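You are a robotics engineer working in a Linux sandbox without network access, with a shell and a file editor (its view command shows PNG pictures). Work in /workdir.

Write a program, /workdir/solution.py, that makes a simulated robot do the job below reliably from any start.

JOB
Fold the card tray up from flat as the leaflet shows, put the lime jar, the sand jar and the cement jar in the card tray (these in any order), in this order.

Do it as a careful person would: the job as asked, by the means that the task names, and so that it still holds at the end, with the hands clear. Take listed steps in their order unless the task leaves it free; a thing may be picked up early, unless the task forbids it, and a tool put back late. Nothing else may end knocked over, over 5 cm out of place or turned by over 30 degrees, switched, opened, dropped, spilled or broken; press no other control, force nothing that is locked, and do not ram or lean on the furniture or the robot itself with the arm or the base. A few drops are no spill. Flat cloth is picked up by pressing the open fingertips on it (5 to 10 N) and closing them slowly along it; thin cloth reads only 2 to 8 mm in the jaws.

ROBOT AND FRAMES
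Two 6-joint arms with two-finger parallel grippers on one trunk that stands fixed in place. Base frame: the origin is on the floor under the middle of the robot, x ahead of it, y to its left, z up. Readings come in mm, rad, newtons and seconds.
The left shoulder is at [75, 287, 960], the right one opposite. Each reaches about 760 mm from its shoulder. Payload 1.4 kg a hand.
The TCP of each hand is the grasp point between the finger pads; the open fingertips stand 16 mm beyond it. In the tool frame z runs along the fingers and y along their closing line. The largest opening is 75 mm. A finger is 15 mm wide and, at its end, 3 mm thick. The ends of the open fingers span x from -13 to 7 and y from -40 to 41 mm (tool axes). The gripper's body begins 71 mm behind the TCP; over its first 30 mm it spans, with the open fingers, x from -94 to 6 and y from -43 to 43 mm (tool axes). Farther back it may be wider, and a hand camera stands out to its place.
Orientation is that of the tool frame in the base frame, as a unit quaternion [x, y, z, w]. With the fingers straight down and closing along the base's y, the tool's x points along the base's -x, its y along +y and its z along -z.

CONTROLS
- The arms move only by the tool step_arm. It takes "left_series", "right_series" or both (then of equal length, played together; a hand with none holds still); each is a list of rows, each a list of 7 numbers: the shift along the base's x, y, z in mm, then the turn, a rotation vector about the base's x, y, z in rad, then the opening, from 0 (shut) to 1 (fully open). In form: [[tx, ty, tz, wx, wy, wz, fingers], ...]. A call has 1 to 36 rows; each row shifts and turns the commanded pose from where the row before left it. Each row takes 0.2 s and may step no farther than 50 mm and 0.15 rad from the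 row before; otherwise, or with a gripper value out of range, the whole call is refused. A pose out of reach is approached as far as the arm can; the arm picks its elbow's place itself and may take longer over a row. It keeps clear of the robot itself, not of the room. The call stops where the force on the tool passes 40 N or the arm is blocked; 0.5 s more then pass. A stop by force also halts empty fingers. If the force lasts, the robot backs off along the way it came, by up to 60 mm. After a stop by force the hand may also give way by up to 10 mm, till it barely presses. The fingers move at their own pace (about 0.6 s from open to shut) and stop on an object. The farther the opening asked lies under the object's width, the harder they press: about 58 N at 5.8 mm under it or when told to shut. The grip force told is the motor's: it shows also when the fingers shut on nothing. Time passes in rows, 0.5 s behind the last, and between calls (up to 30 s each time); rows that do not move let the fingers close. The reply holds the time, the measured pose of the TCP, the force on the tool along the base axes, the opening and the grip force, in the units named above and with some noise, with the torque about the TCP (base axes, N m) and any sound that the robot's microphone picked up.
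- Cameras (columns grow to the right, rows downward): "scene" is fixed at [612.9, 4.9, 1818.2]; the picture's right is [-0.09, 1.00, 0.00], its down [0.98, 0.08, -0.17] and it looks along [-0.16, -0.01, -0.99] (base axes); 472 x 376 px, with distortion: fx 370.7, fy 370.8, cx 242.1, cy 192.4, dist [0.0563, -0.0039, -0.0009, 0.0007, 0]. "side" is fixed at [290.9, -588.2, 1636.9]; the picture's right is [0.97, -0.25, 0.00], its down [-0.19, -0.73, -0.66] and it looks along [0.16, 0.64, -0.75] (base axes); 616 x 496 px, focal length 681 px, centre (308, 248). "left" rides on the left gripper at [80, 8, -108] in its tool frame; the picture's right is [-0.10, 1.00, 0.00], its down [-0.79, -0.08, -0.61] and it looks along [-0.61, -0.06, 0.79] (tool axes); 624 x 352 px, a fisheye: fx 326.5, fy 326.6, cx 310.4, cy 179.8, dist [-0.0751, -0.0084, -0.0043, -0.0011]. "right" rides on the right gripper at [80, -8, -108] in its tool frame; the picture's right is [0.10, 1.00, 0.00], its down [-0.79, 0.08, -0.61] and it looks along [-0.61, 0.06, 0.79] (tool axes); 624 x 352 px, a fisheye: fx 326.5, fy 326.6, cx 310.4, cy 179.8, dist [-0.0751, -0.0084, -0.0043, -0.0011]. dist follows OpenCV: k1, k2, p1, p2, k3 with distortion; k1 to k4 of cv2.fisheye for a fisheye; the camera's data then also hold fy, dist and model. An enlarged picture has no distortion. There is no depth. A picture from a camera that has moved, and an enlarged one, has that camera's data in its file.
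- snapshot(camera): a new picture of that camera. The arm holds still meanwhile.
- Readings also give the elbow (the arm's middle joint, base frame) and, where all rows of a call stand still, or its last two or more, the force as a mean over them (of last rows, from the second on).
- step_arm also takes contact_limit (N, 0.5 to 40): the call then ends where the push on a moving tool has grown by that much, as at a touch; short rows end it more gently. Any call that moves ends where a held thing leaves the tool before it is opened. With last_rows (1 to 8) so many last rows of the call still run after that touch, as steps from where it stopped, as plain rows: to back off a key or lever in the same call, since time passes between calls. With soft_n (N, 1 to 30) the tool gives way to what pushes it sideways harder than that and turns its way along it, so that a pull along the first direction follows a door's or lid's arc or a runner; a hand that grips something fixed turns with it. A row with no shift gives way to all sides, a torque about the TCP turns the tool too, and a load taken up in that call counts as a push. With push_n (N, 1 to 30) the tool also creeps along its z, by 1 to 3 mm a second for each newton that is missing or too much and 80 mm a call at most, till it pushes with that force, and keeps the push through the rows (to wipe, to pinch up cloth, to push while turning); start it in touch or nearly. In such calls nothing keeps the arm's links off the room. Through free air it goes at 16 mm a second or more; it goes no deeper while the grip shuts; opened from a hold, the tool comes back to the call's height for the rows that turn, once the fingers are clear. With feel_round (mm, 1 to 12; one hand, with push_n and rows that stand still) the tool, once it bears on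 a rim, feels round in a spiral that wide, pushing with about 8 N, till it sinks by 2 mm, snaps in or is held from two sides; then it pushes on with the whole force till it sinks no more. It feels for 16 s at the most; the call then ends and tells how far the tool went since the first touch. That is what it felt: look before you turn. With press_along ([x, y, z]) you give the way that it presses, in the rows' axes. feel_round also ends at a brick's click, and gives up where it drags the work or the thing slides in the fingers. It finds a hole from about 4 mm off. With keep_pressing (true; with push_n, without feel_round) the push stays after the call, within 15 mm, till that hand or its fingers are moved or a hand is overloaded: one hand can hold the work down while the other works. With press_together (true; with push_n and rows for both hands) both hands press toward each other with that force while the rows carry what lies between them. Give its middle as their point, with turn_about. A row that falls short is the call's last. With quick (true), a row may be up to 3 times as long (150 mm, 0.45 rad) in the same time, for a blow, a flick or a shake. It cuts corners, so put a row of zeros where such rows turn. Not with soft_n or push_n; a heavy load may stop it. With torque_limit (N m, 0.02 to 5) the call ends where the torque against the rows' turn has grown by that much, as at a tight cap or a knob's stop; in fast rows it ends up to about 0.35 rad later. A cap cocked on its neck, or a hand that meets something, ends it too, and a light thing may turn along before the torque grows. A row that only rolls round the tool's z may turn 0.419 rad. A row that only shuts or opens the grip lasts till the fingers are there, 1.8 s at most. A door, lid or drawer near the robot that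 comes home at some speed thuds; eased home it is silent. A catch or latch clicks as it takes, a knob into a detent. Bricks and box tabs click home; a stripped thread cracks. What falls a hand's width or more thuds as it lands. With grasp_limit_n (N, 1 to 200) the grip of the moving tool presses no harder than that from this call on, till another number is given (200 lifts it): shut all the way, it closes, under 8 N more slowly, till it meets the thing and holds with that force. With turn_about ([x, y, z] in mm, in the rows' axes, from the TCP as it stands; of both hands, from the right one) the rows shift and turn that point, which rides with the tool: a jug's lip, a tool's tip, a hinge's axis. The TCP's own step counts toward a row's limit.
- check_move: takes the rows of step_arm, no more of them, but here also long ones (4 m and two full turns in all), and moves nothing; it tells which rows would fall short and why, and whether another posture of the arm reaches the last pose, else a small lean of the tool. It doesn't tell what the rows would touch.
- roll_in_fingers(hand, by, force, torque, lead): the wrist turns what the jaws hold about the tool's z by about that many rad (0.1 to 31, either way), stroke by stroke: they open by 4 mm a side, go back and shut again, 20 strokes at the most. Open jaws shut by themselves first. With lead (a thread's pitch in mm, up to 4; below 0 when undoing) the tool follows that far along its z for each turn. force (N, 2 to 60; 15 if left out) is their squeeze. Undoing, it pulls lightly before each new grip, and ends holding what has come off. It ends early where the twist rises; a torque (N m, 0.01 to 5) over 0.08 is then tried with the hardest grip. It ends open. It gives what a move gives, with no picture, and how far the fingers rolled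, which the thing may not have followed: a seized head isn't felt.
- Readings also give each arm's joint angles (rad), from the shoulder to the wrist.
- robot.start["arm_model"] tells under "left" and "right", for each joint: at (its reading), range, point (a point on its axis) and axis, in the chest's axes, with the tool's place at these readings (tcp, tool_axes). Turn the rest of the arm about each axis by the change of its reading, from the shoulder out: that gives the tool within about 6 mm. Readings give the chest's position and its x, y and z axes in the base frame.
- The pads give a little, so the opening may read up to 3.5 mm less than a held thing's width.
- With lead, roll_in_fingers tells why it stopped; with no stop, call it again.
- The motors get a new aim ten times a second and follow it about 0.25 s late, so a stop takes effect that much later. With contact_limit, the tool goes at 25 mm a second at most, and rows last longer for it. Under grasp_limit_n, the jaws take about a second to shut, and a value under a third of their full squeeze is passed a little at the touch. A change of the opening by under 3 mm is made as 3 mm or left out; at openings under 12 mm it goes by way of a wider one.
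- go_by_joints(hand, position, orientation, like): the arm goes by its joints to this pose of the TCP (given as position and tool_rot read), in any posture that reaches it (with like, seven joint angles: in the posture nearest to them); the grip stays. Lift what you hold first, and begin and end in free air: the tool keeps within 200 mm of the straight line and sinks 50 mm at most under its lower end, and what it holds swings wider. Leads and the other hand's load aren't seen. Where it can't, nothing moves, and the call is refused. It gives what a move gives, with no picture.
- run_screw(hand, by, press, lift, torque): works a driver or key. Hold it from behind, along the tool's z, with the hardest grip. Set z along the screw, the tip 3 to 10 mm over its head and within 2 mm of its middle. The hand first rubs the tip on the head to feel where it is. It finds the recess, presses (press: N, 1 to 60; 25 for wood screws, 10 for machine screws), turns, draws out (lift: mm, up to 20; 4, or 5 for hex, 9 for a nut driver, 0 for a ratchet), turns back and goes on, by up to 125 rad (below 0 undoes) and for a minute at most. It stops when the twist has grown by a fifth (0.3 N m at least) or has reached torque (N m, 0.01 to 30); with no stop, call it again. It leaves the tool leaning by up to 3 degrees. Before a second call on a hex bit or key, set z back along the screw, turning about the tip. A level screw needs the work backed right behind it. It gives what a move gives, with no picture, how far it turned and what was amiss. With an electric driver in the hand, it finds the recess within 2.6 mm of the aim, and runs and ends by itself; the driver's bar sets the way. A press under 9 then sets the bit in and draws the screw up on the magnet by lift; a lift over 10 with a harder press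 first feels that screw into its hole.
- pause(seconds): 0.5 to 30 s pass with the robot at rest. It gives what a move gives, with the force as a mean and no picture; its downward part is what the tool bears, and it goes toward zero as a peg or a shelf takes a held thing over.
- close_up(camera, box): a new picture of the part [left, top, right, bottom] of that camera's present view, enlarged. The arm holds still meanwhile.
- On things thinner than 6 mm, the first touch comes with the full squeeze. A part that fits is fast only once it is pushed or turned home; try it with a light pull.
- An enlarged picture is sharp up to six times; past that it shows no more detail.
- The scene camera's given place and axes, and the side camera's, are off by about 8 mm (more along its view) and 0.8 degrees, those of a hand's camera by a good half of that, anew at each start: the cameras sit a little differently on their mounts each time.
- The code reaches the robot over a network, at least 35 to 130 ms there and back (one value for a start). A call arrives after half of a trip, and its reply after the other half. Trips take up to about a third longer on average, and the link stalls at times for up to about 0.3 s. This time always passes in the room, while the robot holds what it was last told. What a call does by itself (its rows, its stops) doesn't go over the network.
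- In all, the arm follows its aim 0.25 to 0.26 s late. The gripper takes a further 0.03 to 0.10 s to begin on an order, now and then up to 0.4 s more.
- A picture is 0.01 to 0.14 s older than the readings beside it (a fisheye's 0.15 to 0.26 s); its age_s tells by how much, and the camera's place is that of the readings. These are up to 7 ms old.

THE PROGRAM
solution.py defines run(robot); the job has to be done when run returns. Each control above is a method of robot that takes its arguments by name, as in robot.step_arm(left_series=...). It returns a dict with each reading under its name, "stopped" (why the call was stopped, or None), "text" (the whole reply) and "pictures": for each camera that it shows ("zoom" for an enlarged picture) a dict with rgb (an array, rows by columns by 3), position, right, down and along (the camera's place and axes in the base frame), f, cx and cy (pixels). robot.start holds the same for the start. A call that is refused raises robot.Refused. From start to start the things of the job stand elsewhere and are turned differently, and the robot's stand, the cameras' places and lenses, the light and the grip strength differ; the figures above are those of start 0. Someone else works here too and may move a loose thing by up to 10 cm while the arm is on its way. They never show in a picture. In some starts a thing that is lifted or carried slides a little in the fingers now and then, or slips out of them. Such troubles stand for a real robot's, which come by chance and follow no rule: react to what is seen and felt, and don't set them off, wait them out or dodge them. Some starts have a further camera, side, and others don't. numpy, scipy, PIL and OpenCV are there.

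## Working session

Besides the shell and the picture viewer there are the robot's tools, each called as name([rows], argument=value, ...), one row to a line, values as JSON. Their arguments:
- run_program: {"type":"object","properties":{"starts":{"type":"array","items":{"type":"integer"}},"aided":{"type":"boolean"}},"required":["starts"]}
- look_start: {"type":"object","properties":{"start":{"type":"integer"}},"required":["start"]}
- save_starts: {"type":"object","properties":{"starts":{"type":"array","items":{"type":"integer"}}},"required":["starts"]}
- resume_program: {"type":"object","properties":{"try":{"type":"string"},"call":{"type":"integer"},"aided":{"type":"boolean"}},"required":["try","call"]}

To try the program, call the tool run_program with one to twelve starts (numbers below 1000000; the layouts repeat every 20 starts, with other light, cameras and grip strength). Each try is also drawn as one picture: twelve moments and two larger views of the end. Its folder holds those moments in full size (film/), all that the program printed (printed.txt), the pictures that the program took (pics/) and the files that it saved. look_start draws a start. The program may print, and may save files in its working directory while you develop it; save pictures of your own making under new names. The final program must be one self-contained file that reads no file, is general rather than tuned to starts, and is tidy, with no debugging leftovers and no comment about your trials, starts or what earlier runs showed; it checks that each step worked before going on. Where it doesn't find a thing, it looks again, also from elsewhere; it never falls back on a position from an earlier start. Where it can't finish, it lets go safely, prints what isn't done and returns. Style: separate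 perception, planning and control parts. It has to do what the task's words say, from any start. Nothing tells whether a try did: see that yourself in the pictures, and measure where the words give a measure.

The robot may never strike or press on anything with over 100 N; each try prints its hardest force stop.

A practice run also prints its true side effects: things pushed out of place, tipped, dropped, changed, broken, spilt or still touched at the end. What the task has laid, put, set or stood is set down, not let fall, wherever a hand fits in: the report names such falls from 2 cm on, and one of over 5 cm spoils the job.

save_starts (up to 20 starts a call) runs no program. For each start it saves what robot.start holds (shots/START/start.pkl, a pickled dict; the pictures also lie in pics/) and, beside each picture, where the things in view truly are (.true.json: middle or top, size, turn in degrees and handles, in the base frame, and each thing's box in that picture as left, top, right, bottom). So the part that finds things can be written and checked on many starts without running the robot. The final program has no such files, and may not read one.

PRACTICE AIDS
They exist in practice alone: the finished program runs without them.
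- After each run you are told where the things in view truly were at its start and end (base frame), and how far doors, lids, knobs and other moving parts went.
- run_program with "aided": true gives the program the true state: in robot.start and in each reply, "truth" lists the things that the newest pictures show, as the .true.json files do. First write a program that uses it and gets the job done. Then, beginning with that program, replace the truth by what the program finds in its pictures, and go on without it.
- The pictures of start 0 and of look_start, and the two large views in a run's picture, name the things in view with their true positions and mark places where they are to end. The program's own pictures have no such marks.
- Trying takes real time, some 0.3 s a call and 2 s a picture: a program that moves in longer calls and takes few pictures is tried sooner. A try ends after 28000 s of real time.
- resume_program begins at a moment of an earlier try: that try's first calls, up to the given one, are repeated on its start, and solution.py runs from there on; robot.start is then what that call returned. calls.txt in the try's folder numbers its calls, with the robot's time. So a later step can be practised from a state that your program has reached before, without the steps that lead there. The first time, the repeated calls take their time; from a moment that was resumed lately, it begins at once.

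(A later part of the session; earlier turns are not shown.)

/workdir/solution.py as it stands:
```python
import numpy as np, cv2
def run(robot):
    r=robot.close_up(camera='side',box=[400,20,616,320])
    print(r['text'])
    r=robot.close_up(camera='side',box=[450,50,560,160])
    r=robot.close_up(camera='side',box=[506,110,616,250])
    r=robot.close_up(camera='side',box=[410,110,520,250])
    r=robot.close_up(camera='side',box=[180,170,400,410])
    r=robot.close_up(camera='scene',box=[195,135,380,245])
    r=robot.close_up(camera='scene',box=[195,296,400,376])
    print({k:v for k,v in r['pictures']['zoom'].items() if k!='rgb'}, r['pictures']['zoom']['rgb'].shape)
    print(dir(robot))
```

run_program(starts=[0], aided=true)

```text
start 0: the program ran to its end; ended at 1 s after 7 calls; force stops 0; side effects: none; picture: runs/002_start0/film.png
truly, at the start (base frame, mm): card tray middle [418.0, 129.0, 741.0], turned -87.0 degrees; lime jar middle [477.0, -167.0, 777.0], turned -102.0 degrees; card tray inside top [422.0, 129.0, 743.0], turned -87.0 degrees; sand jar middle [557.0, -183.0, 777.0], turned -102.0 degrees; cement jar middle [637.0, -199.0, 777.0], turned -102.0 degrees; card tray front wall middle [322.0, 124.0, 741.0], turned to 0.0 degrees (shut 90.0, open 0.0); card tray right front ear middle [331.0, -11.0, 741.0], turned to 0.0 degrees (shut 90.0, open 0.0); card tray left front ear middle [317.0, 258.0, 741.0], turned to 0.0 degrees (shut 90.0, open 0.0); card tray right outer wall middle [425.0, -9.0, 741.0], turned to 0.0 degrees (shut 90.0, open 0.0); card tray left outer wall middle [411.0, 266.0, 741.0], turned to 0.0 degrees (shut 90.0, open 0.0); card tray right wall top middle [427.0, -41.0, 741.0], turned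 to 0.0 degrees (shut 90.0, open 0.0); card tray left wall top middle [409.0, 298.0, 741.0], turned to 0.0 degrees (shut 90.0, open 0.0); card tray right inner wall middle [428.0, -73.0, 741.0], turned to 0.0 degrees (shut 90.0, open 0.0); card tray back wall middle [514.0, 133.0, 741.0], turned to 0.0 degrees (shut 90.0, open 0.0); card tray left inner wall middle [408.0, 330.0, 741.0], turned to 0.0 degrees (shut 90.0, open 0.0); card tray right back ear middle [519.0, -1.0, 741.0], turned to 0.0 degrees (shut 90.0, open 0.0)
truly, at the end (base frame, mm): card tray middle [418.0, 129.0, 741.0], turned -87.0 degrees; lime jar middle [477.0, -167.0, 777.0], turned -102.0 degrees; card tray inside top [422.0, 129.0, 743.0], turned -87.0 degrees; sand jar middle [557.0, -183.0, 777.0], turned -102.0 degrees; cement jar middle [637.0, -199.0, 777.0], turned -102.0 degrees; card tray front wall middle [322.0, 124.0, 741.0], turned to 0.0 degrees (shut 90.0, open 0.0); card tray right front ear middle [331.0, -11.0, 741.0], turned to 0.0 degrees (shut 90.0, open 0.0); card tray left front ear middle [317.0, 258.0, 741.0], turned to 0.0 degrees (shut 90.0, open 0.0); card tray right outer wall middle [425.0, -9.0, 741.0], turned to 0.0 degrees (shut 90.0, open 0.0); card tray left outer wall middle [411.0, 266.0, 741.0], turned to 0.0 degrees (shut 90.0, open 0.0); card tray right wall top middle [427.0, -41.0, 741.0], turned to 0.0 degrees (shut 90.0, open 0.0); card tray left wall top middle [409.0, 298.0, 741.0], turned to 0.0 degrees (shut 90.0, open 0.0); card tray right inner wall middle [428.0, -73.0, 741.0], turned to 0.0 degrees (shut 90.0, open 0.0); card tray back wall middle [514.0, 133.0, 741.0], turned to 0.0 degrees (shut 90.0, open 0.0); card tray left inner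 wall middle [408.0, 330.0, 741.0], turned to 0.0 degrees (shut 90.0, open 0.0); card tray right back ear middle [519.0, -1.0, 741.0], turned to 0.0 degrees (shut 90.0, open 0.0)
truly, parts that move: card tray front wall turns from 90 (shut) to 0 (open) degrees: 0 at the start, 0 to 0 on the way, 0 at the end; card tray right front ear turns from 90 (shut) to 0 (open) degrees: 0 at the start, 0 to 0 on the way, 0 at the end; card tray left front ear turns from 90 (shut) to 0 (open) degrees: 0 at the start, 0 to 0 on the way, 0 at the end; card tray right outer wall turns from 90 (shut) to 0 (open) degrees: 0 at the start, 0 to 0 on the way, 0 at the end; card tray left outer wall turns from 90 (shut) to 0 (open) degrees: 0 at the start, 0 to 0 on the way, 0 at the end; card tray right wall top turns from 90 (shut) to 0 (open) degrees: 0 at the start, 0 to 0 on the way, 0 at the end; card tray left wall top turns from 90 (shut) to 0 (open) degrees: 0 at the start, 0 to 0 on the way, 0 at the end; card tray right inner wall turns from 90 (shut) to 0 (open) degrees: 0 at the start, 0 to 0 on the way, 0 at the end
1.65 times; it has an f, cx and cy of its own
{'position': array([ 612.9,    4.9, 1818.2]), 'right': array([-0.086 ,  0.9963,  0.    ]), 'down': array([ 0.9826,  0.0848, -0.1654]), 'along': array([-0.1648, -0.0142, -0.9862]), 'f': 863.6, 'cx': 109.3, 'cy': -67.2, 'age_s': 0.053} (376, 472, 3)
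['Refused', '__class__', '__delattr__', '__dict__', '__dir__', '__doc__', '__eq__', '__firstlineno__', '__format__', '__ge__', '__getattr__', '__getattribute__', '__getstate__', '__gt__', '__hash__', '__init__', '__init_subclass__', '__le__', '__lt__', '__module__', '__ne__', '__new__', '__reduce__', '__reduce_ex__', '__repr__', '__setattr__', '__sizeof__', '__static_attributes__', '__str__', '__subclasshook__', '__weakref__', '_answer', '_n', 'start']
```

```bash
cd /workdir; ls -R runs/002_start0; cat runs/002_start0/calls.txt
```

```text
runs/002_start0:
calls.txt
film
film.png
pics
printed.txt
solution.py

runs/002_start0/film:
00_0s.png
01_0s.png
02_0s.png
03_0s.png
04_0s.png
05_0s.png
06_1s.png
07_1s.png
08_1s.png
09_1s.png
10_1s.png
11_1s.png

runs/002_start0/pics:
000_left.json
000_left.png
000_right.json
000_right.png
000_scene.json
000_scene.png
000_side.json
000_side.png
001_zoom.json
001_zoom.png
002_zoom.json
002_zoom.png
003_zoom.json
003_zoom.png
004_zoom.json
004_zoom.png
005_zoom.json
005_zoom.png
006_zoom.json
006_zoom.png
007_zoom.json
007_zoom.png
1 0.1 s close_up
2 0.1 s close_up
3 0.2 s close_up
4 0.3 s close_up
5 0.3 s close_up
6 0.4 s close_up
7 0.5 s close_up
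```

View /workdir/runs/002_start0/pics/001_zoom.png

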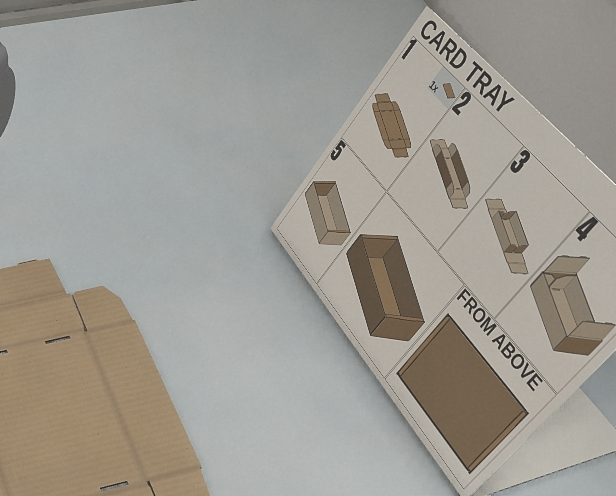

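View /workdir/runs/002_start0/pics/002_zoom.png

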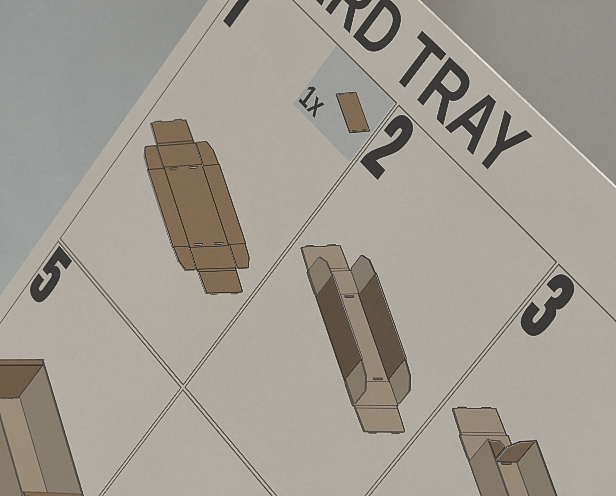

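View /workdir/runs/002_start0/pics/003_zoom.png

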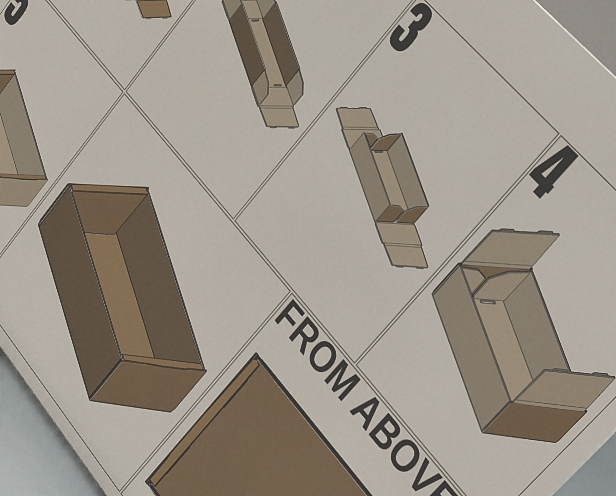

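View /workdir/runs/002_start0/pics/005_zoom.png

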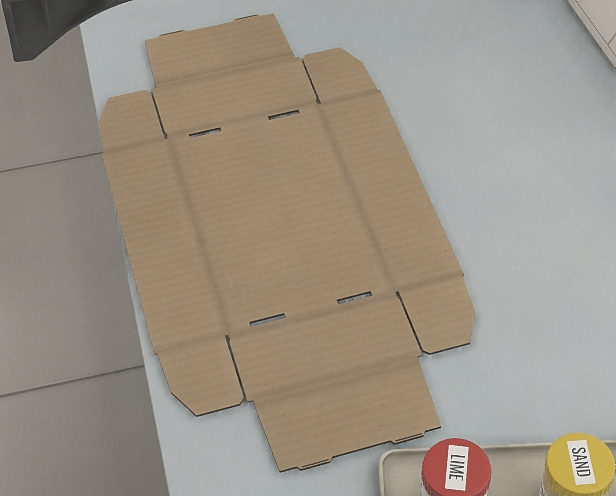

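View /workdir/runs/002_start0/pics/006_zoom.png

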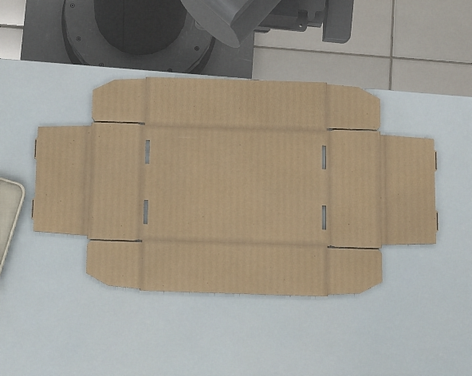

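View /workdir/runs/002_start0/film.png

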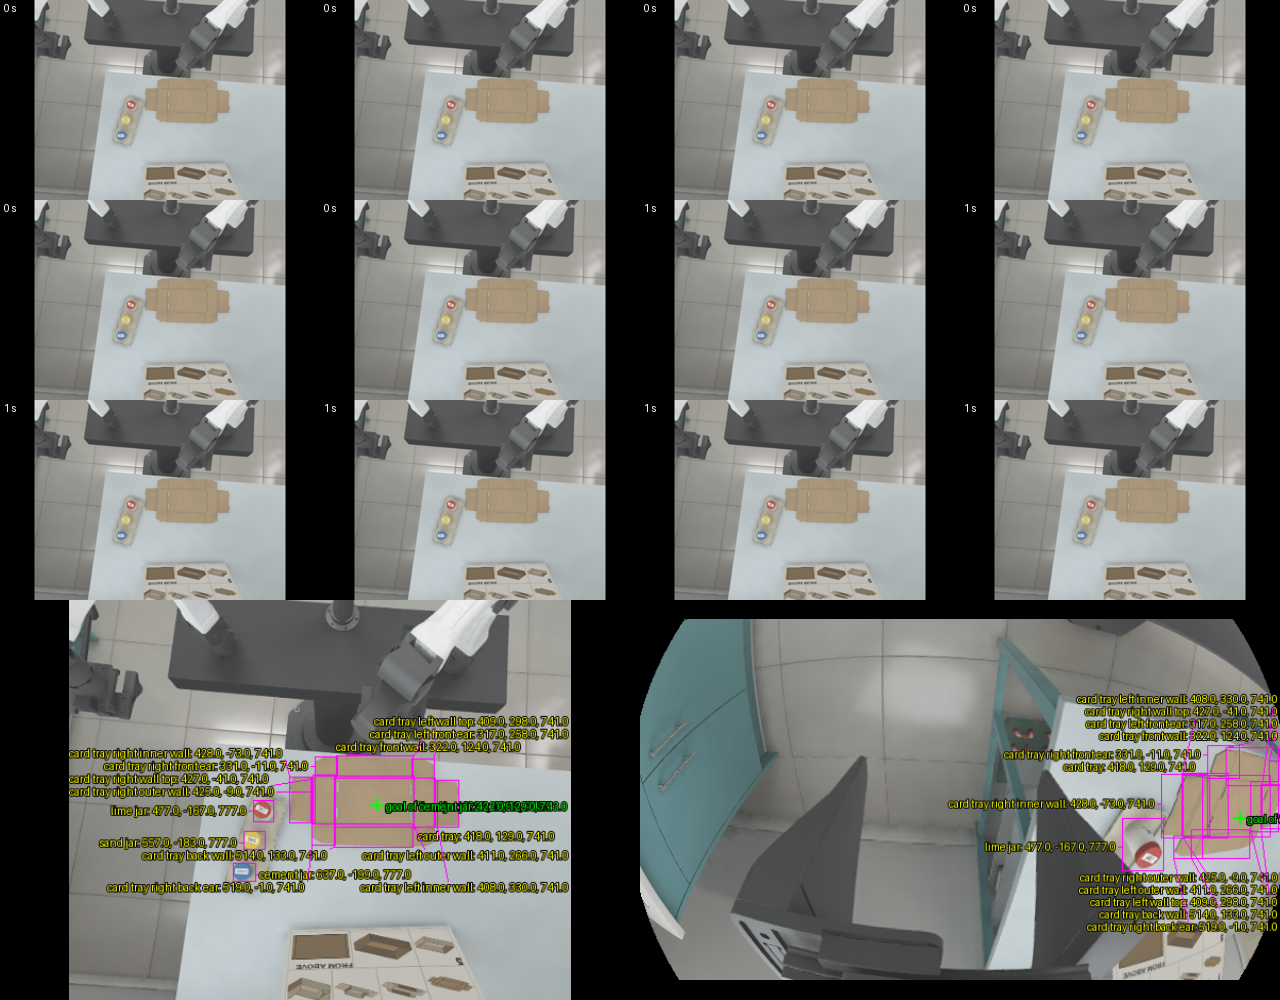

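```bash
mkdir -p /workdir/dev; cd /workdir; cat > dev/lib0.py <<'E'
import numpy as np, cv2, time, pickle, json
from scipy.spatial.transform import Rotation as Rot
np.set_printoptions(precision=1,suppress=True,linewidth=200)
DOWN=np.diag([-1.,1,-1])
def rz(d): return Rot.from_euler('z',d,degrees=True).as_matrix()
def ry(d): return Rot.from_euler('y',d,degrees=True).as_matrix()
def rx(d): return Rot.from_euler('x',d,degrees=True).as_matrix()
def rv(R): return Rot.from_matrix(R).as_rotvec()
class Rig:
    def __init__(s,robot):
        s.r=robot; s.last=dict(robot.start); s.n=0
        s.cmd={h:s.pose(h) for h in('left','right')}
        s.g={h:min(1,s.last[h+'_width']/75) for h in('left','right')}
        s.log=[]
    def pose(s,h): return np.array(s.last[h+'_position'],float),Rot.from_quat(s.last[h+'_tool_rot']).as_matrix()
    def call(s,name,**k):
        r=getattr(s.r,name)(**k); s.n+=1
        s.last.update(r); s.log.append((name,k,{a:b for a,b in r.items() if a!='pictures'}))
        return r
    def show(s,tag,hs=('left','right')):
        for h in hs:
            p,R=s.pose(h); c,Rc=s.cmd[h]
            print(s.n,tag,h,'t',s.last['t'],'p',p,'err',p-c,'rerr',np.degrees(rv(R@Rc.T)),'F',s.last[h+'_ft_force'],'w',s.last[h+'_width'],s.last['stopped'] or '')
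    def go(s,step=40,rstep=0.12,hold=0,kw={},**tg):
        n=1
        for h,(p,R,g) in tg.items():
            c,Rc=s.cmd[h]
            n=max(n,int(np.ceil(np.linalg.norm(np.array(p)-c)/step)),int(np.ceil(np.linalg.norm(rv(R@Rc.T))/rstep)))
        rows={}
        for h,(p,R,g) in tg.items():
            c,Rc=s.cmd[h]
            rows[h+'_series']=[[*map(float,(np.array(p)-c)/n),*map(float,rv(R@Rc.T)/n),g]]*n+[[0,0,0,0,0,0,g]]*hold
            s.cmd[h]=(np.array(p,float),R); s.g[h]=g
        for i in range(0,n+hold,36):
            r=s.call('step_arm',**{k:v[i:i+36] for k,v in rows.items()},**kw)
            if r['stopped']: break
        return r
    def zoom(s,cam,P,half):
        c=s.r.start['pictures'][cam]
        d=np.array(P)-c['position']; z=d@c['along']
        u=c['cx']+c['f']*(d@c['right'])/z; v=c['cy']+c['f']*(d@c['down'])/z; k=half*c['f']/z
        H,W=c['rgb'].shape[:2]
        return s.call('close_up',camera=cam,box=[int(max(0,u-k)),int(max(0,v-k*.8)),int(min(W,u+k)),int(min(H,v+k*.8))])
E
cat > dev/e1.py <<'E'
def run(robot):
    import os
    print(os.getcwd(), os.listdir('.'))
    g=Rig(robot)
    t=time.time()
    r=g.go(left=([400,130,850],DOWN,1.0))
    print(time.time()-t, r.keys(), r.get('pictures',{}).keys()); print(r['text']); print(r.get('truth'))
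    g.show('a')
    for i in range(3):
        g.go(left=([400,130,850],DOWN,1.0)); g.show('still',['left'])
    for i in range(6):
        g.go(left=([400+2*i+2,130,850],DOWN,1.0)); g.show('x',['left'])
    for i in range(6):
        g.go(left=([410-2*i,130,850],DOWN,1.0)); g.show('x',['left'])
    for i in range(6):
        g.go(left=([400,130,848-2*i],DOWN,1.0)); g.show('z',['left'])
    for i in range(6):
        g.go(left=([400,130,840+2*i],DOWN,1.0)); g.show('z',['left'])
    for i in range(6):
        g.go(left=([400,132+2*i,850],DOWN,1.0)); g.show('y',['left'])
    for i in range(6):
        g.go(left=([400,140-2*i,850],DOWN,1.0)); g.show('y',['left'])
    t=time.time()
    r=g.call('snapshot',camera='left'); print(time.time()-t, r['text'], r.keys()); print(r.get('truth'))
    g.zoom('side',[400,130,930],170)
    g.go(left=([400,130,850],DOWN,0.0),hold=3); g.show('shut')
    g.call('snapshot',camera='left')
    g.zoom('side',[400,130,930],170)
    g.go(left=([400,130,850],rz(-90)@DOWN,0.0)); g.show('turned')
    g.zoom('side',[400,130,930],170)
    g.go(left=([400,130,850],rz(-90)@DOWN,1.0),hold=3); g.show('turned')
    g.zoom('side',[400,130,930],170)
    g.zoom('scene',[400,130,930],220)
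    g.go(left=([400,130,850],rx(-80)@rz(-90)@DOWN,1.0),hold=3); g.show('turned')
    g.zoom('side',[400,200,880],170)
    g.zoom('scene',[400,200,880],170)
    print(g.call('check_move',left_series=[[600,0,0,0,0,0,1]]))
E
cat dev/lib0.py dev/e1.py > solution.py
```

```text
(no output)
```

run_program(starts=[0], aided=true)

```text
start 0: the program ran to its end; ended at 43 s after 54 calls; force stops 0; side effects: none; picture: runs/003_start0/film.png
truly, at the start (base frame, mm): card tray middle [418.0, 129.0, 741.0], turned -87.0 degrees; lime jar middle [477.0, -167.0, 777.0], turned -102.0 degrees; card tray inside top [422.0, 129.0, 743.0], turned -87.0 degrees; sand jar middle [557.0, -183.0, 777.0], turned -102.0 degrees; cement jar middle [637.0, -199.0, 777.0], turned -102.0 degrees; card tray front wall middle [322.0, 124.0, 741.0], turned to 0.0 degrees (shut 90.0, open 0.0); card tray right front ear middle [331.0, -11.0, 741.0], turned to 0.0 degrees (shut 90.0, open 0.0); card tray left front ear middle [317.0, 258.0, 741.0], turned to 0.0 degrees (shut 90.0, open 0.0); card tray right outer wall middle [425.0, -9.0, 741.0], turned to 0.0 degrees (shut 90.0, open 0.0); card tray left outer wall middle [411.0, 266.0, 741.0], turned to 0.0 degrees (shut 90.0, open 0.0); card tray right wall top middle [427.0, -41.0, 741.0], turned to 0.0 degrees (shut 90.0, open 0.0); card tray left wall top middle [409.0, 298.0, 741.0], turned to 0.0 degrees (shut 90.0, open 0.0); card tray right inner wall middle [428.0, -73.0, 741.0], turned to 0.0 degrees (shut 90.0, open 0.0); card tray back wall middle [514.0, 133.0, 741.0], turned to 0.0 degrees (shut 90.0, open 0.0); card tray left inner wall middle [408.0, 330.0, 741.0], turned to 0.0 degrees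 (shut 90.0, open 0.0); card tray right back ear middle [519.0, -1.0, 741.0], turned to 0.0 degrees (shut 90.0, open 0.0)
truly, at the end (base frame, mm): card tray middle [418.0, 129.0, 741.0], turned -87.0 degrees; lime jar middle [477.0, -167.0, 777.0], turned -102.0 degrees; card tray inside top [422.0, 129.0, 743.0], turned -87.0 degrees; sand jar middle [557.0, -183.0, 777.0], turned -102.0 degrees; cement jar middle [637.0, -199.0, 777.0], turned -102.0 degrees; card tray front wall middle [322.0, 124.0, 741.0], turned to 0.0 degrees (shut 90.0, open 0.0); card tray back wall middle [514.0, 133.0, 741.0], turned to 0.0 degrees (shut 90.0, open 0.0); card tray left outer wall middle [411.0, 266.0, 741.0], turned to 0.0 degrees (shut 90.0, open 0.0); card tray right outer wall middle [425.0, -9.0, 741.0], turned to 0.0 degrees (shut 90.0, open 0.0); card tray left front ear middle [317.0, 258.0, 741.0], turned to 0.0 degrees (shut 90.0, open 0.0); card tray right front ear middle [331.0, -11.0, 741.0], turned to 0.0 degrees (shut 90.0, open 0.0); card tray left wall top middle [409.0, 298.0, 741.0], turned to 0.0 degrees (shut 90.0, open 0.0); card tray left back ear middle [505.0, 268.0, 741.0], turned to 0.0 degrees (shut 90.0, open 0.0); card tray right wall top middle [427.0, -41.0, 741.0], turned to 0.0 degrees (shut 90.0, open 0.0); card tray right back ear middle [519.0, -1.0, 741.0], turned to 0.0 degrees (shut 90.0, open 0.0); card tray left inner wall middle [408.0, 330.0, 741.0], turned to 0.0 degrees (shut 90.0, open 0.0)
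truly, parts that move: card tray front wall turns from 90 (shut) to 0 (open) degrees: 0 at the start, 0 to 0 on the way, 0 at the end; card tray right front ear turns from 90 (shut) to 0 (open) degrees: 0 at the start, 0 to 0 on the way, 0 at the end; card tray left front ear turns from 90 (shut) to 0 (open) degrees: 0 at the start, 0 to 0 on the way, 0 at the end; card tray right outer wall turns from 90 (shut) to 0 (open) degrees: 0 at the start, 0 to 0 on the way, 0 at the end; card tray left outer wall turns from 90 (shut) to 0 (open) degrees: 0 at the start, 0 to 0 on the way, 0 at the end; card tray right wall top turns from 90 (shut) to 0 (open) degrees: 0 at the start, 0 to 0 on the way, 0 at the end; card tray left wall top turns from 90 (shut) to 0 (open) degrees: 0 at the start, 0 to 0 on the way, 0 at the end; card tray right inner wall turns from 90 (shut) to 0 (open) degrees: 0 at the start, 0 to 0 on the way, 0 at the end
d jar', 'centre': [557.0, -183.0, 777.0], 'size': [45.0, 45.0, 66.0], 'yaw': -102.0, 'tilt': 0, 'foot_top_z': [744.0, 810.0]}, {'name': 'cement jar', 'centre': [637.0, -199.0, 777.0], 'size': [45.0, 45.0, 66.0], 'yaw': -102.0, 'tilt': 0, 'foot_top_z': [744.0, 810.0]}, {'name': 'card tray front wall', 'centre': [322.0, 124.0, 741.0], 'moves': 'turns', 'axis': [-0.05, 1.0, 0.0], 'pivot': [352.0, 125.0, 741.0], 'now': 0.0, 'shut_open': [90.0, 0.0]}, {'name': 'card tray back wall', 'centre': [514.0, 133.0, 741.0], 'moves': 'turns', 'axis': [0.05, -1.0, 0.0], 'pivot': [484.0, 132.0, 741.0], 'now': 0.0, 'shut_open': [90.0, 0.0]}, {'name': 'card tray left outer wall', 'centre': [411.0, 266.0, 741.0], 'moves': 'turns', 'axis': [1.0, 0.05, 0.0], 'pivot': [412.0, 237.0, 741.0], 'now': 0.0, 'shut_open': [90.0, 0.0]}, {'name': 'card tray right outer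 wall', 'centre': [425.0, -9.0, 741.0], 'moves': 'turns', 'axis': [-1.0, -0.05, 0.0], 'pivot': [424.0, 20.0, 741.0], 'now': 0.0, 'shut_open': [90.0, 0.0]}, {'name': 'card tray left front ear', 'centre': [317.0, 258.0, 741.0], 'handles': [[320.0, 283.0, 741.0]], 'moves': 'turns', 'axis': [1.0, 0.05, 0.0], 'pivot': [316.0, 228.0, 741.0], 'now': 0.0, 'shut_open': [90.0, 0.0]}, {'name': 'card tray right front ear', 'centre': [331.0, -11.0, 741.0], 'handles': [[336.0, -35.0, 741.0]], 'moves': 'turns', 'axis': [-1.0, -0.05, 0.0], 'pivot': [327.0, 19.0, 741.0], 'now': 0.0, 'shut_open': [90.0, 0.0]}, {'name': 'card tray left wall top', 'centre': [409.0, 298.0, 741.0], 'moves': 'turns', 'axis': [1.0, 0.05, 0.0], 'pivot': [409.0, 295.0, 741.0], 'now': 0.0, 'shut_open': [90.0, 0.0]}, {'name': 'card tray left back ear', 'centre': [505.0, 268.0, 741.0], 'handles': [[500.0, 292.0, 741.0]], 'moves': 'turns', 'axis': [1.0, 0.05, 0.0], 'pivot': [509.0, 238.0, 741.0], 'now': 0.0, 'shut_open': [90.0, 0.0]}, {'name': 'card tray right wall top', 'centre': [427.0, -41.0, 741.0], 'moves': 'turns', 'axis': [-1.0, -0.05, 0.0], 'pivot': [427.0, -38.0, 741.0], 'now': 0.0, 'shut_open': [90.0, 0.0]}, {'name': 'card tray right back ear', 'centre': [519.0, -1.0, 741.0], 'handles': [[516.0, -26.0, 741.0]], 'moves': 'turns', 'axis': [-1.0, -0.05, 0.0], 'pivot': [520.0, 29.0, 741.0], 'now': 0.0, 'shut_open': [90.0, 0.0]}, {'name': 'card tray left inner wall', 'centre': [408.0, 330.0, 741.0], 'handles': [[406.0, 351.0, 741.0]], 'moves': 'turns', 'axis': [1.0, 0.05, 0.0], 'pivot': [409.0, 301.0, 741.0], 'now': 0.0, 'shut_open': [90.0, 0.0]}], 'pictures': {}}
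```

```bash
cd /workdir; cut -c1-330 runs/003_start0/printed.txt; ls runs/003_start0 runs/003_start0/pics
```

```text
/workdir/runs/003_start0 ['.link', 'solution.py', 'printed.txt', 'pics']
1.8470878601074219 dict_keys(['stopped', 'text', 't', 'left_position', 'left_tool_rot', 'left_ft_force', 'left_ft_torque', 'left_width', 'left_finger_force', 'left_joint angles', 'left_elbow', 'right_position', 'right_tool_rot', 'right_ft_force', 'right_ft_torque', 'right_width', 'right_finger_force', 'right_joint angles', 'righ
t: 1.8
left_position: [397.5, 128.9, 850.2]
left_tool_rot: [-0.001, 1.0, 0.0, 0.001]
left_ft_force: [-3.2, 2.2, 0.9]
left_ft_torque: [0.03, -0.01, -0.04]
left_width: 75.1
left_finger_force: 0.1
left_joint angles: [0.422, 0.644, 0.0, 1.491, 1.004, 1.571, 0.422]
left_elbow: [223.1, 226.9, 1171.0]
right_position: [252.3, -473.6, 992.0]
right_tool_rot: [0.001, 1.0, -0.007, -0.001]
right_ft_force: [-1.7, 0.4, -1.1]
right_ft_torque: [0.02, -0.01, 0.01]
right_width: 75.1
right_finger_force: 0.0
right_joint angles: [-0.627, 0.075, 0.0, 1.702, 1.36, 1.583, -0.623]
right_elbow: [91.9, -322.9, 1223.1]
left joints allow a turn about the tool's z of: [2.618, -1.571]
chest position: [-0.1, 0.1, 960.0]
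chest axes: [[1.0, 0.0, 0.0], [0.0, 1.0, 0.0], [0.0, 0.0, 1.0]]
[{'name': 'card tray', 'centre': [418.0, 129.0, 741.0], 'size': [216.0, 133.0, 3.0], 'yaw': -87.0, 'tilt': 0, 'foot_top_z': [740.0, 743.0]}, {'name': 'lime jar', 'centre': [477.0, -167.0, 777.0], 'size': [45.0, 45.0, 66.0], 'yaw': -102.0, 'tilt': 0, 'foot_top_z': [744.0, 810.0]}, {'name': 'card tray inside', 'top': [422.0, 129.0
1 a left t 1.8 p [397.5 128.9 850.2] err [-2.5 -1.1  0.2] rerr [ 0.  -0.1  0.1] F [-3.2, 2.2, 0.9] w 75.1 
1 a right t 1.8 p [ 252.3 -473.6  992. ] err [ 0.  -0.1  0. ] rerr [0. 0. 0.] F [-1.7, 0.4, -1.1] w 75.1 
2 still left t 2.5 p [398.1 130.  850.4] err [-1.9  0.   0.4] rerr [ 0.  -0.1  0.2] F [-1.9, 0.4, 1.1] w 75.1 
3 still left t 3.3 p [398.1 130.  850.4] err [-1.9  0.   0.4] rerr [ 0.  -0.1  0.2] F [-1.8, 0.6, -0.2] w 75.1 
4 still left t 4.1 p [398.2 130.  850.4] err [-1.8  0.   0.4] rerr [ 0.  -0.1  0.2] F [-3.0, 1.1, 0.2] w 75.1 
5 x left t 4.9 p [401.1 129.3 850.2] err [-0.9 -0.7  0.2] rerr [ 0.  -0.2  0.2] F [-1.8, 0.8, 0.2] w 75.1 
6 x left t 5.7 p [403.5 129.3 850.8] err [-0.5 -0.7  0.8] rerr [-0.1 -0.2  0.2] F [-2.2, 0.7, -0.7] w 75.1 
7 x left t 6.4 p [405.1 128.7 850.6] err [-0.9 -1.3  0.6] rerr [-0.1 -0.2  0.2] F [-2.4, 0.1, 0.5] w 75.1 
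8 x left t 7.2 p [407.4 128.6 850.9] err [-0.6 -1.4  0.9] rerr [-0.1 -0.2  0.2] F [-5.3, 0.9, -0.8] w 75.1 
9 x left t 8.0 p [409.  128.1 851. ] err [-1.  -1.9  1. ] rerr [-0.1 -0.2  0.3] F [-2.4, 0.3, -0.3] w 75.1 
10 x left t 8.8 p [411.5 128.2 851. ] err [-0.5 -1.8  1. ] rerr [-0.1 -0.2  0.2] F [-0.5, -0.2, -0.2] w 75.1 
11 x left t 9.5 p [410.2 129.1 849.9] err [ 0.2 -0.9 -0.1] rerr [ 0.  -0.1  0.3] F [2.6, -1.8, -0.1] w 75.1 
12 x left t 10.3 p [407.2 129.  847.8] err [-0.8 -1.  -2.2] rerr [0.1 0.3 0.1] F [5.2, -2.7, -0.4] w 75.1 
13 x left t 11.1 p [405.5 129.7 848. ] err [-0.5 -0.3 -2. ] rerr [0.2 0.3 0.1] F [2.2, -0.5, -0.2] w 75.1 
14 x left t 11.8 p [403.4 129.4 848. ] err [-0.6 -0.6 -2. ] rerr [0.2 0.3 0. ] F [6.9, -1.7, 0.2] w 75.1 
15 x left t 12.6 p [401.7 129.9 848.5] err [-0.3 -0.1 -1.5] rerr [0.2 0.3 0. ] F [3.8, -2.2, -0.4] w 75.1 
16 x left t 13.4 p [400.  131.1 848.9] err [ 0.   1.1 -1.1] rerr [0.2 0.3 0. ] F [1.1, -0.7, 0.1] w 75.1 
17 z left t 14.2 p [400.  130.7 847.4] err [ 0.   0.7 -0.6] rerr [0.1 0.2 0. ] F [-0.9, -0.5, 0.3] w 75.1 
18 z left t 14.9 p [400.  130.6 846.4] err [0.  0.6 0.4] rerr [0.1 0.1 0. ] F [1.6, 0.3, 0.2] w 75.1 
19 z left t 15.7 p [400.3 130.4 844.5] err [0.3 0.4 0.5] rerr [0. 0. 0.] F [1.3, -1.3, 0.4] w 75.1 
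20 z left t 16.5 p [399.7 130.9 843.2] err [-0.3  0.9  1.2] rerr [0.  0.1 0. ] F [-5.0, 3.8, 0.1] w 75.1 
21 z left t 17.2 p [401.1 130.2 842.9] err [1.1 0.2 2.9] rerr [-0.1 -0.3  0. ] F [0.5, 1.3, 0.5] w 75.1 
22 z left t 18.0 p [400.4 129.7 840.7] err [ 0.4 -0.3  2.7] rerr [-0.1 -0.3  0. ] F [-4.1, 2.8, 0.5] w 75.1 
23 z left t 18.8 p [400.  130.1 841.1] err [0.  0.1 1.1] rerr [-0.1 -0.2  0. ] F [0.3, -0.5, -1.2] w 75.1 
24 z left t 19.6 p [399.2 130.9 841.4] err [-0.8  0.9 -0.6] rerr [0. 0. 0.] F [-1.9, 2.1, -0.9] w 75.1 
25 z left t 20.3 p [398.9 130.8 842.2] err [-1.1  0.8 -1.8] rerr [0.1 0.2 0. ] F [-0.6, 0.4, -0.2] w 75.1 
26 z left t 21.1 p [399.2 130.3 843.8] err [-0.8  0.3 -2.2] rerr [0.1 0.1 0. ] F [1.2, 0.2, -0.7] w 75.1 
27 z left t 21.9 p [398.5 130.8 844.3] err [-1.5  0.8 -3.7] rerr [0.2 0.3 0. ] F [0.1, 0.6, -0.2] w 75.1 
28 z left t 22.7 p [398.1 131.1 846.7] err [-1.9  1.1 -3.3] rerr [0.2 0.5 0. ] F [0.6, 0.7, -2.2] w 75.1 
29 y left t 23.4 p [399.1 131.8 847.8] err [-0.9 -0.2 -2.2] rerr [0.1 0.2 0.1] F [-1.6, 0.3, -0.3] w 75.1 
30 y left t 24.2 p [399.4 132.9 848. ] err [-0.6 -1.1 -2. ] rerr [0.1 0.2 0.1] F [2.0, -2.2, -0.2] w 75.1 
31 y left t 25.0 p [398.7 134.8 848.5] err [-1.3 -1.2 -1.5] rerr [0.2 0.3 0.1] F [4.7, -1.2, -0.1] w 75.1 
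32 y left t 25.8 p [398.9 136.8 848.9] err [-1.1 -1.2 -1.1] rerr [0.2 0.3 0.2] F [1.1, -0.8, -0.5] w 75.1 
33 y left t 26.5 p [399.1 139.1 848.1] err [-0.9 -0.9 -1.9] rerr [0.2 0.3 0.2] F [2.6, -0.4, 0.0] w 75.1 
34 y left t 27.3 p [398.8 140.6 848.8] err [-1.2 -1.4 -1.2] rerr [0.2 0.3 0.2] F [1.8, -1.6, -0.6] w 75.1 
35 y left t 28.1 p [398.4 140.2 848.2] err [-1.6  0.2 -1.8] rerr [0.2 0.3 0.1] F [-1.6, 0.9, -0.8] w 75.1 
36 y left t 28.9 p [399.1 138.8 849.4] err [-0.9  0.8 -0.6] rerr [0.1 0.1 0. ] F [0.6, 0.6, -1.5] w 75.1 
37 y left t 29.6 p [400.  136.7 850.2] err [0.  0.7 0.2] rerr [ 0.  -0.1  0. ] F [-2.0, 1.1, 0.0] w 75.1 
38 y left t 30.4 p [400.4 134.6 851.3] err [0.4 0.6 1.3] rerr [-0.1 -0.3  0. ] F [-2.0, 1.2, 0.2] w 75.1 
39 y left t 31.2 p [400.1 133.6 851.4] err [0.1 1.6 1.4] rerr [-0.1 -0.3  0. ] F [-1.0, 1.8, 0.1] w 75.1 
40 y left t 31.9 p [400.1 131.  850.6] err [0.1 1.  0.6] rerr [-0.1 -0.2  0. ] F [-6.2, 3.1, 0.3] w 75.1 
1.2448334693908691 taken dict_keys(['stopped', 'text', 'taken', 'truth', 'pictures'])
[{'name': 'card tray', 'centre': [418.0, 129.0, 741.0], 'size': [216.0, 133.0, 3.0], 'yaw': -87.0, 'tilt': 0, 'foot_top_z': [740.0, 743.0]}, {'name': 'lime jar', 'centre': [477.0, -167.0, 777.0], 'size': [45.0, 45.0, 66.0], 'yaw': -102.0, 'tilt': 0, 'foot_top_z': [744.0, 810.0]}, {'name': 'card tray inside', 'top': [422.0, 129.0
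43 shut left t 33.9 p [399.6 130.8 850.5] err [-0.4  0.8  0.5] rerr [-0.1  0.  -0.1] F [-1.7, 0.8, 0.1] w 0.0 
43 shut right t 33.9 p [ 252.3 -473.5  992. ] err [0. 0. 0.] rerr [0. 0. 0.] F [-0.4, -0.2, 0.4] w 75.1 
46 turned left t 37.6 p [398.8 131.2 848.9] err [-1.2  1.2 -1.1] rerr [0.3 0.3 0.4] F [-4.7, 3.2, 0.3] w 0.0 
46 turned right t 37.6 p [ 252.3 -473.5  992. ] err [0. 0. 0.] rerr [0. 0. 0.] F [0.0, -0.5, -0.9] w 75.1 
48 turned left t 39.4 p [400.  130.3 850.2] err [0.  0.3 0.2] rerr [0.2 0.1 0.2] F [-1.6, 1.4, 0.1] w 75.1 
48 turned right t 39.4 p [ 252.3 -473.5  992. ] err [0. 0. 0.] rerr [0. 0. 0.] F [0.4, -0.8, -0.1] w 75.1 
51 turned left t 43.2 p [400.  128.9 850.9] err [ 0.  -1.1  0.9] rerr [ 0.4 -0.2 -0.1] F [-0.2, 0.3, 1.5] w 75.1 
51 turned right t 43.2 p [ 252.4 -473.5  992. ] err [0.1 0.  0. ] rerr [0. 0. 0.] F [-0.5, -0.6, -0.3] w 75.1 
{'stopped': None, 'text': "left hand would fall short: row 1 (row 1: the arm can't take that pose from this posture; short by 394.0 mm and 0.0 rad; no clear posture reaches the last pose from here)", 'left hand would fall short': "row 1 (row 1: the arm can't take that pose from this posture; short by 394.0 mm and 0.0 rad; no cle
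runs/003_start0:
calls.txt
film
film.png
pics
printed.txt
solution.py

runs/003_start0/pics:
000_left.json
000_left.png
000_right.json
000_right.png
000_scene.json
000_scene.png
000_side.json
000_side.png
046_left.json
046_left.png
047_zoom.json
047_zoom.png
050_left.json
050_left.png
051_zoom.json
051_zoom.png
053_zoom.json
053_zoom.png
056_zoom.json
056_zoom.png
057_zoom.json
057_zoom.png
059_zoom.json
059_zoom.png
060_zoom.json
060_zoom.png
```

```bash
cd /workdir; cat > dev/mont.py <<'E'
import sys,cv2,numpy as np
def mont(files,out,cols=3,scale=1.0):
    ims=[cv2.imread(f) for f in files]
    H=max(i.shape[0] for i in ims);W=max(i.shape[1] for i in ims)
    ims=[cv2.copyMakeBorder(i,0,H-i.shape[0],0,W-i.shape[1],0) for i in ims]
    for f,i in zip(files,ims): cv2.putText(i,f.split('/')[-1][:-4],(5,20),0,0.6,(0,0,255),2)
    while len(ims)%cols: ims.append(np.zeros_like(ims[0]))
    m=np.vstack([np.hstack(ims[r:r+cols]) for r in range(0,len(ims),cols)])
    if scale!=1: m=cv2.resize(m,None,fx=scale,fy=scale,interpolation=cv2.INTER_AREA if scale<1 else cv2.INTER_CUBIC)
    cv2.imwrite(out,m)
if __name__=='__main__':
    mont(sys.argv[3:],'/workdir/pics/m.png',int(sys.argv[1]),float(sys.argv[2]))
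E
python3 dev/mont.py 3 1 runs/003_start0/pics/0[4-6]*.png
```

```text
(no output)
```

View /workdir/pics/m.png

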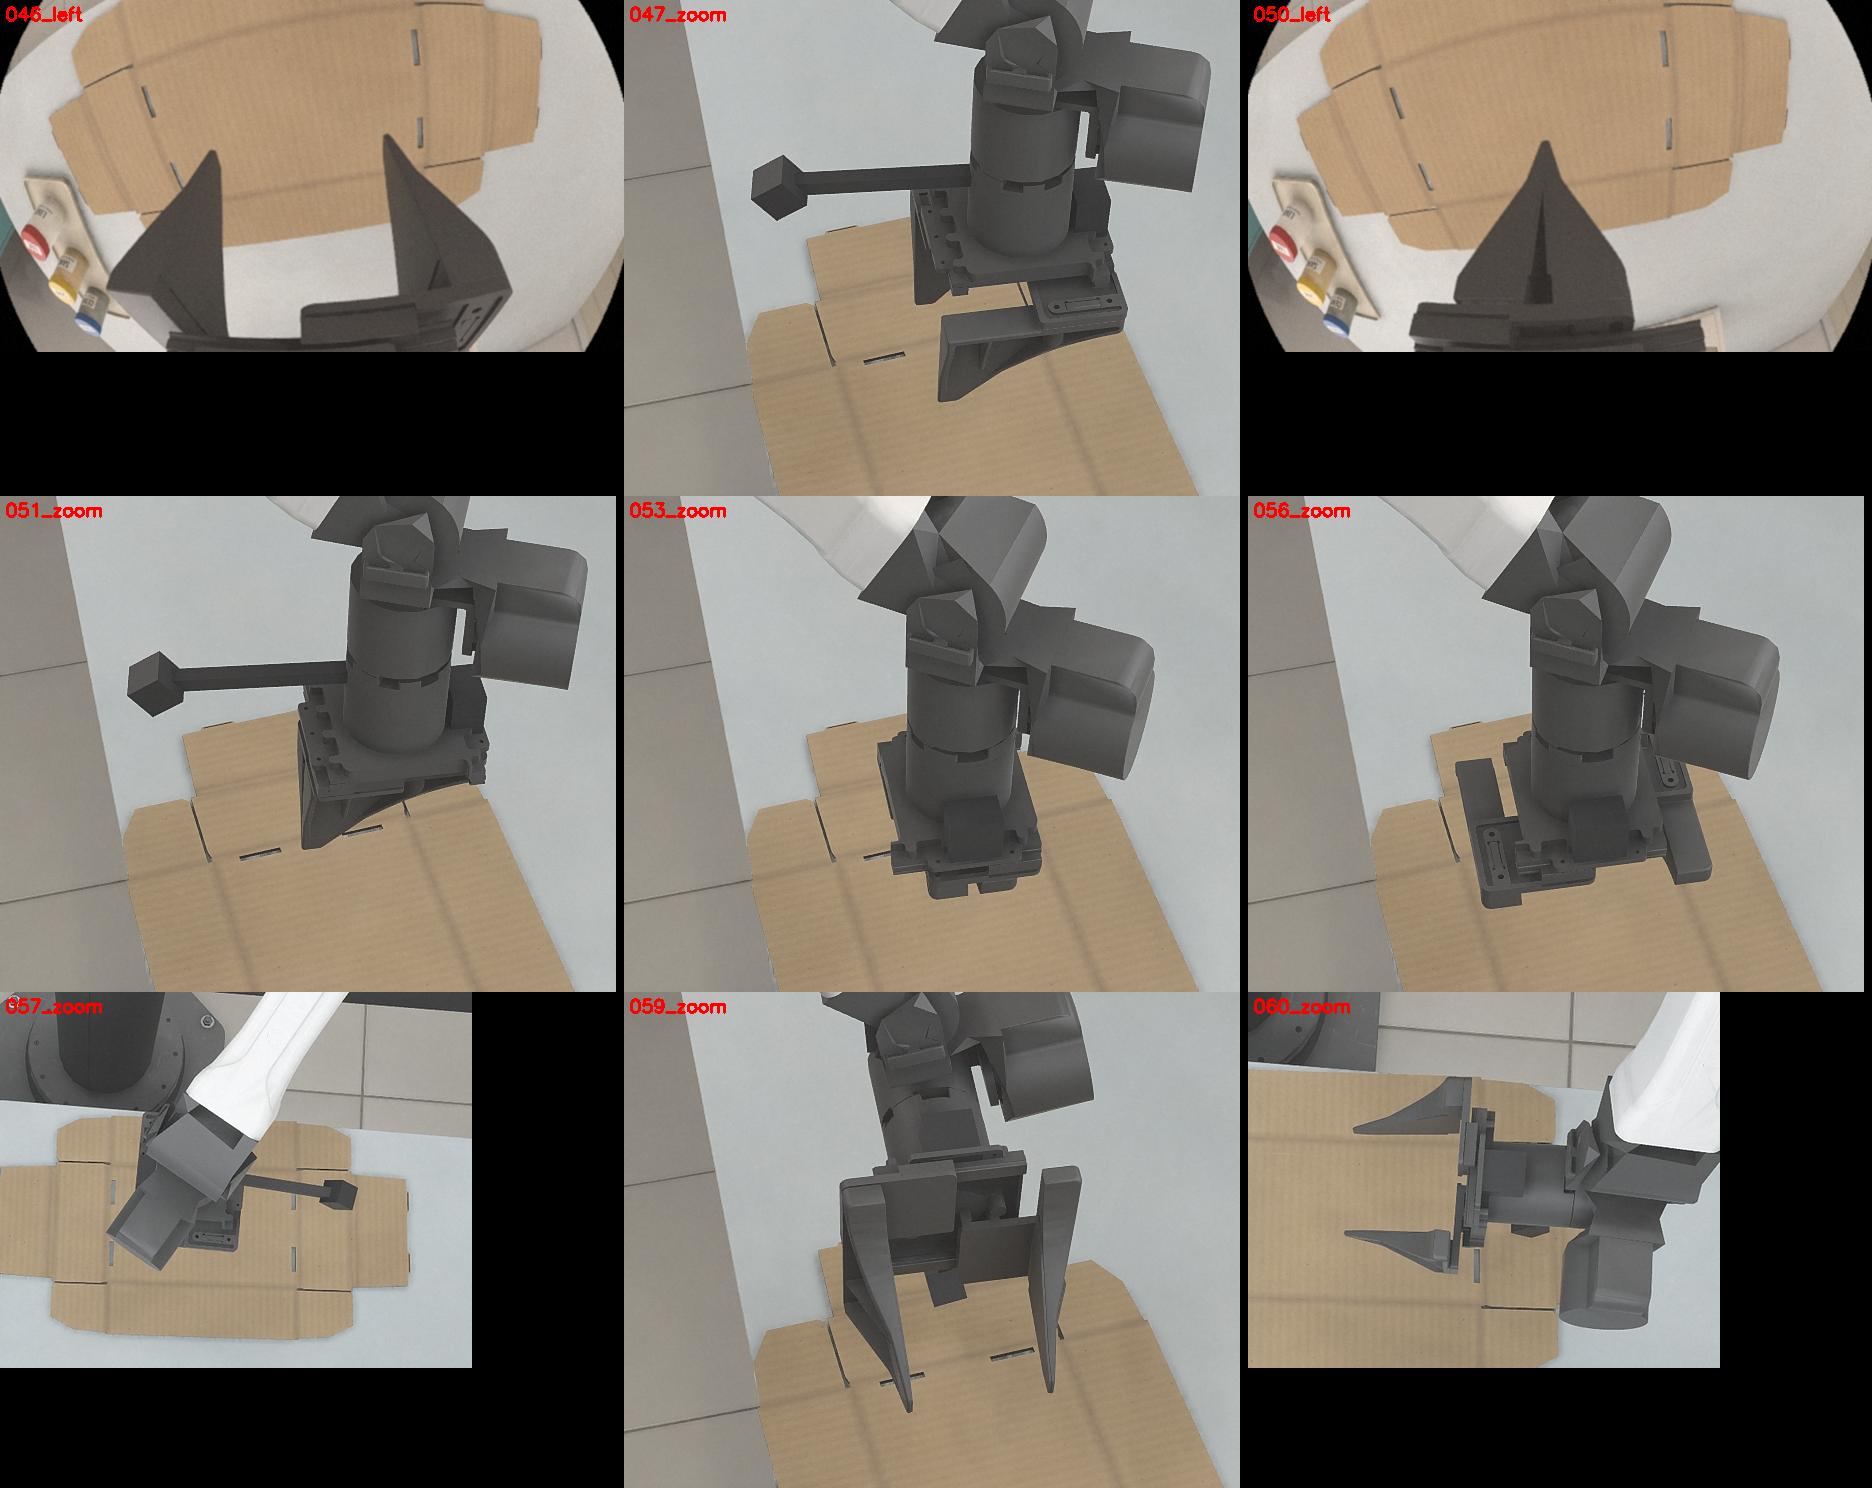

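```bash
cd /workdir; cat >> dev/lib0.py <<'E'
    def save(s):
        pickle.dump(s.log,open('log.pkl','wb'))
    def aim(s,cam,h,half):
        p,R=s.pose(h); return s.zoom(cam,p-40*R[:,2]-35*R[:,0],half)
E
cat > dev/e2.py <<'E'
def frame(z,x):
    z=np.array(z,float); z/=np.linalg.norm(z); x=np.array(x,float); x-=z*(x@z); x/=np.linalg.norm(x)
    return np.c_[x,np.cross(z,x),z]
def run(robot):
    g=Rig(robot)
    g.go(left=([250,400,1000],DOWN,1.0))
    for P in ([420,-20,741],[420,130,741],[415,280,741]):
        g.zoom('scene',P,175)
    for P in ([360,0,741],[480,0,741],[430,-70,741],[360,260,741],[480,260,741],[410,330,741]):
        g.zoom('scene',P,115)
    # fingers against the scene camera
    c=robot.start['pictures']['scene']
    P=np.array([450,200,950.])
    d=P-c['position']; d/=np.linalg.norm(d)
    R=frame([0,-1,0],-d); 
    g.go(left=(P,frame([0,-1,-1],[0,-1,1]),1.0)) if False else None
    g.go(left=(P,rz(-90)@DOWN,1.0)); g.show('a',['left'])
    z=np.array([0,-1.,0]); z-=d*(z@d)
    g.go(left=(P,frame(z,d),1.0)); g.show('b',['left'])
    g.aim('scene','left',100)
    g.go(left=(P,frame(z,d),0.0),hold=3); g.show('b',['left'])
    g.aim('scene','left',100)
    g.go(left=(P,frame(z,np.cross(z,d)),0.0)); g.show('c',['left'])
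    g.aim('scene','left',100)
    p,R=g.pose('left'); g.zoom('scene',p-110*R[:,2]-20*R[:,0],170)
    g.go(left=(P,frame(z,d),1.0)); g.go(left=(P,rz(-90)@DOWN,1.0))
    g.call('close_up',camera='left',box=[180,110,260,155])
    g.call('close_up',camera='left',box=[350,110,430,155])
    g.save()
E
cat dev/lib0.py dev/e2.py > solution.py
```

```text
(no output)
```

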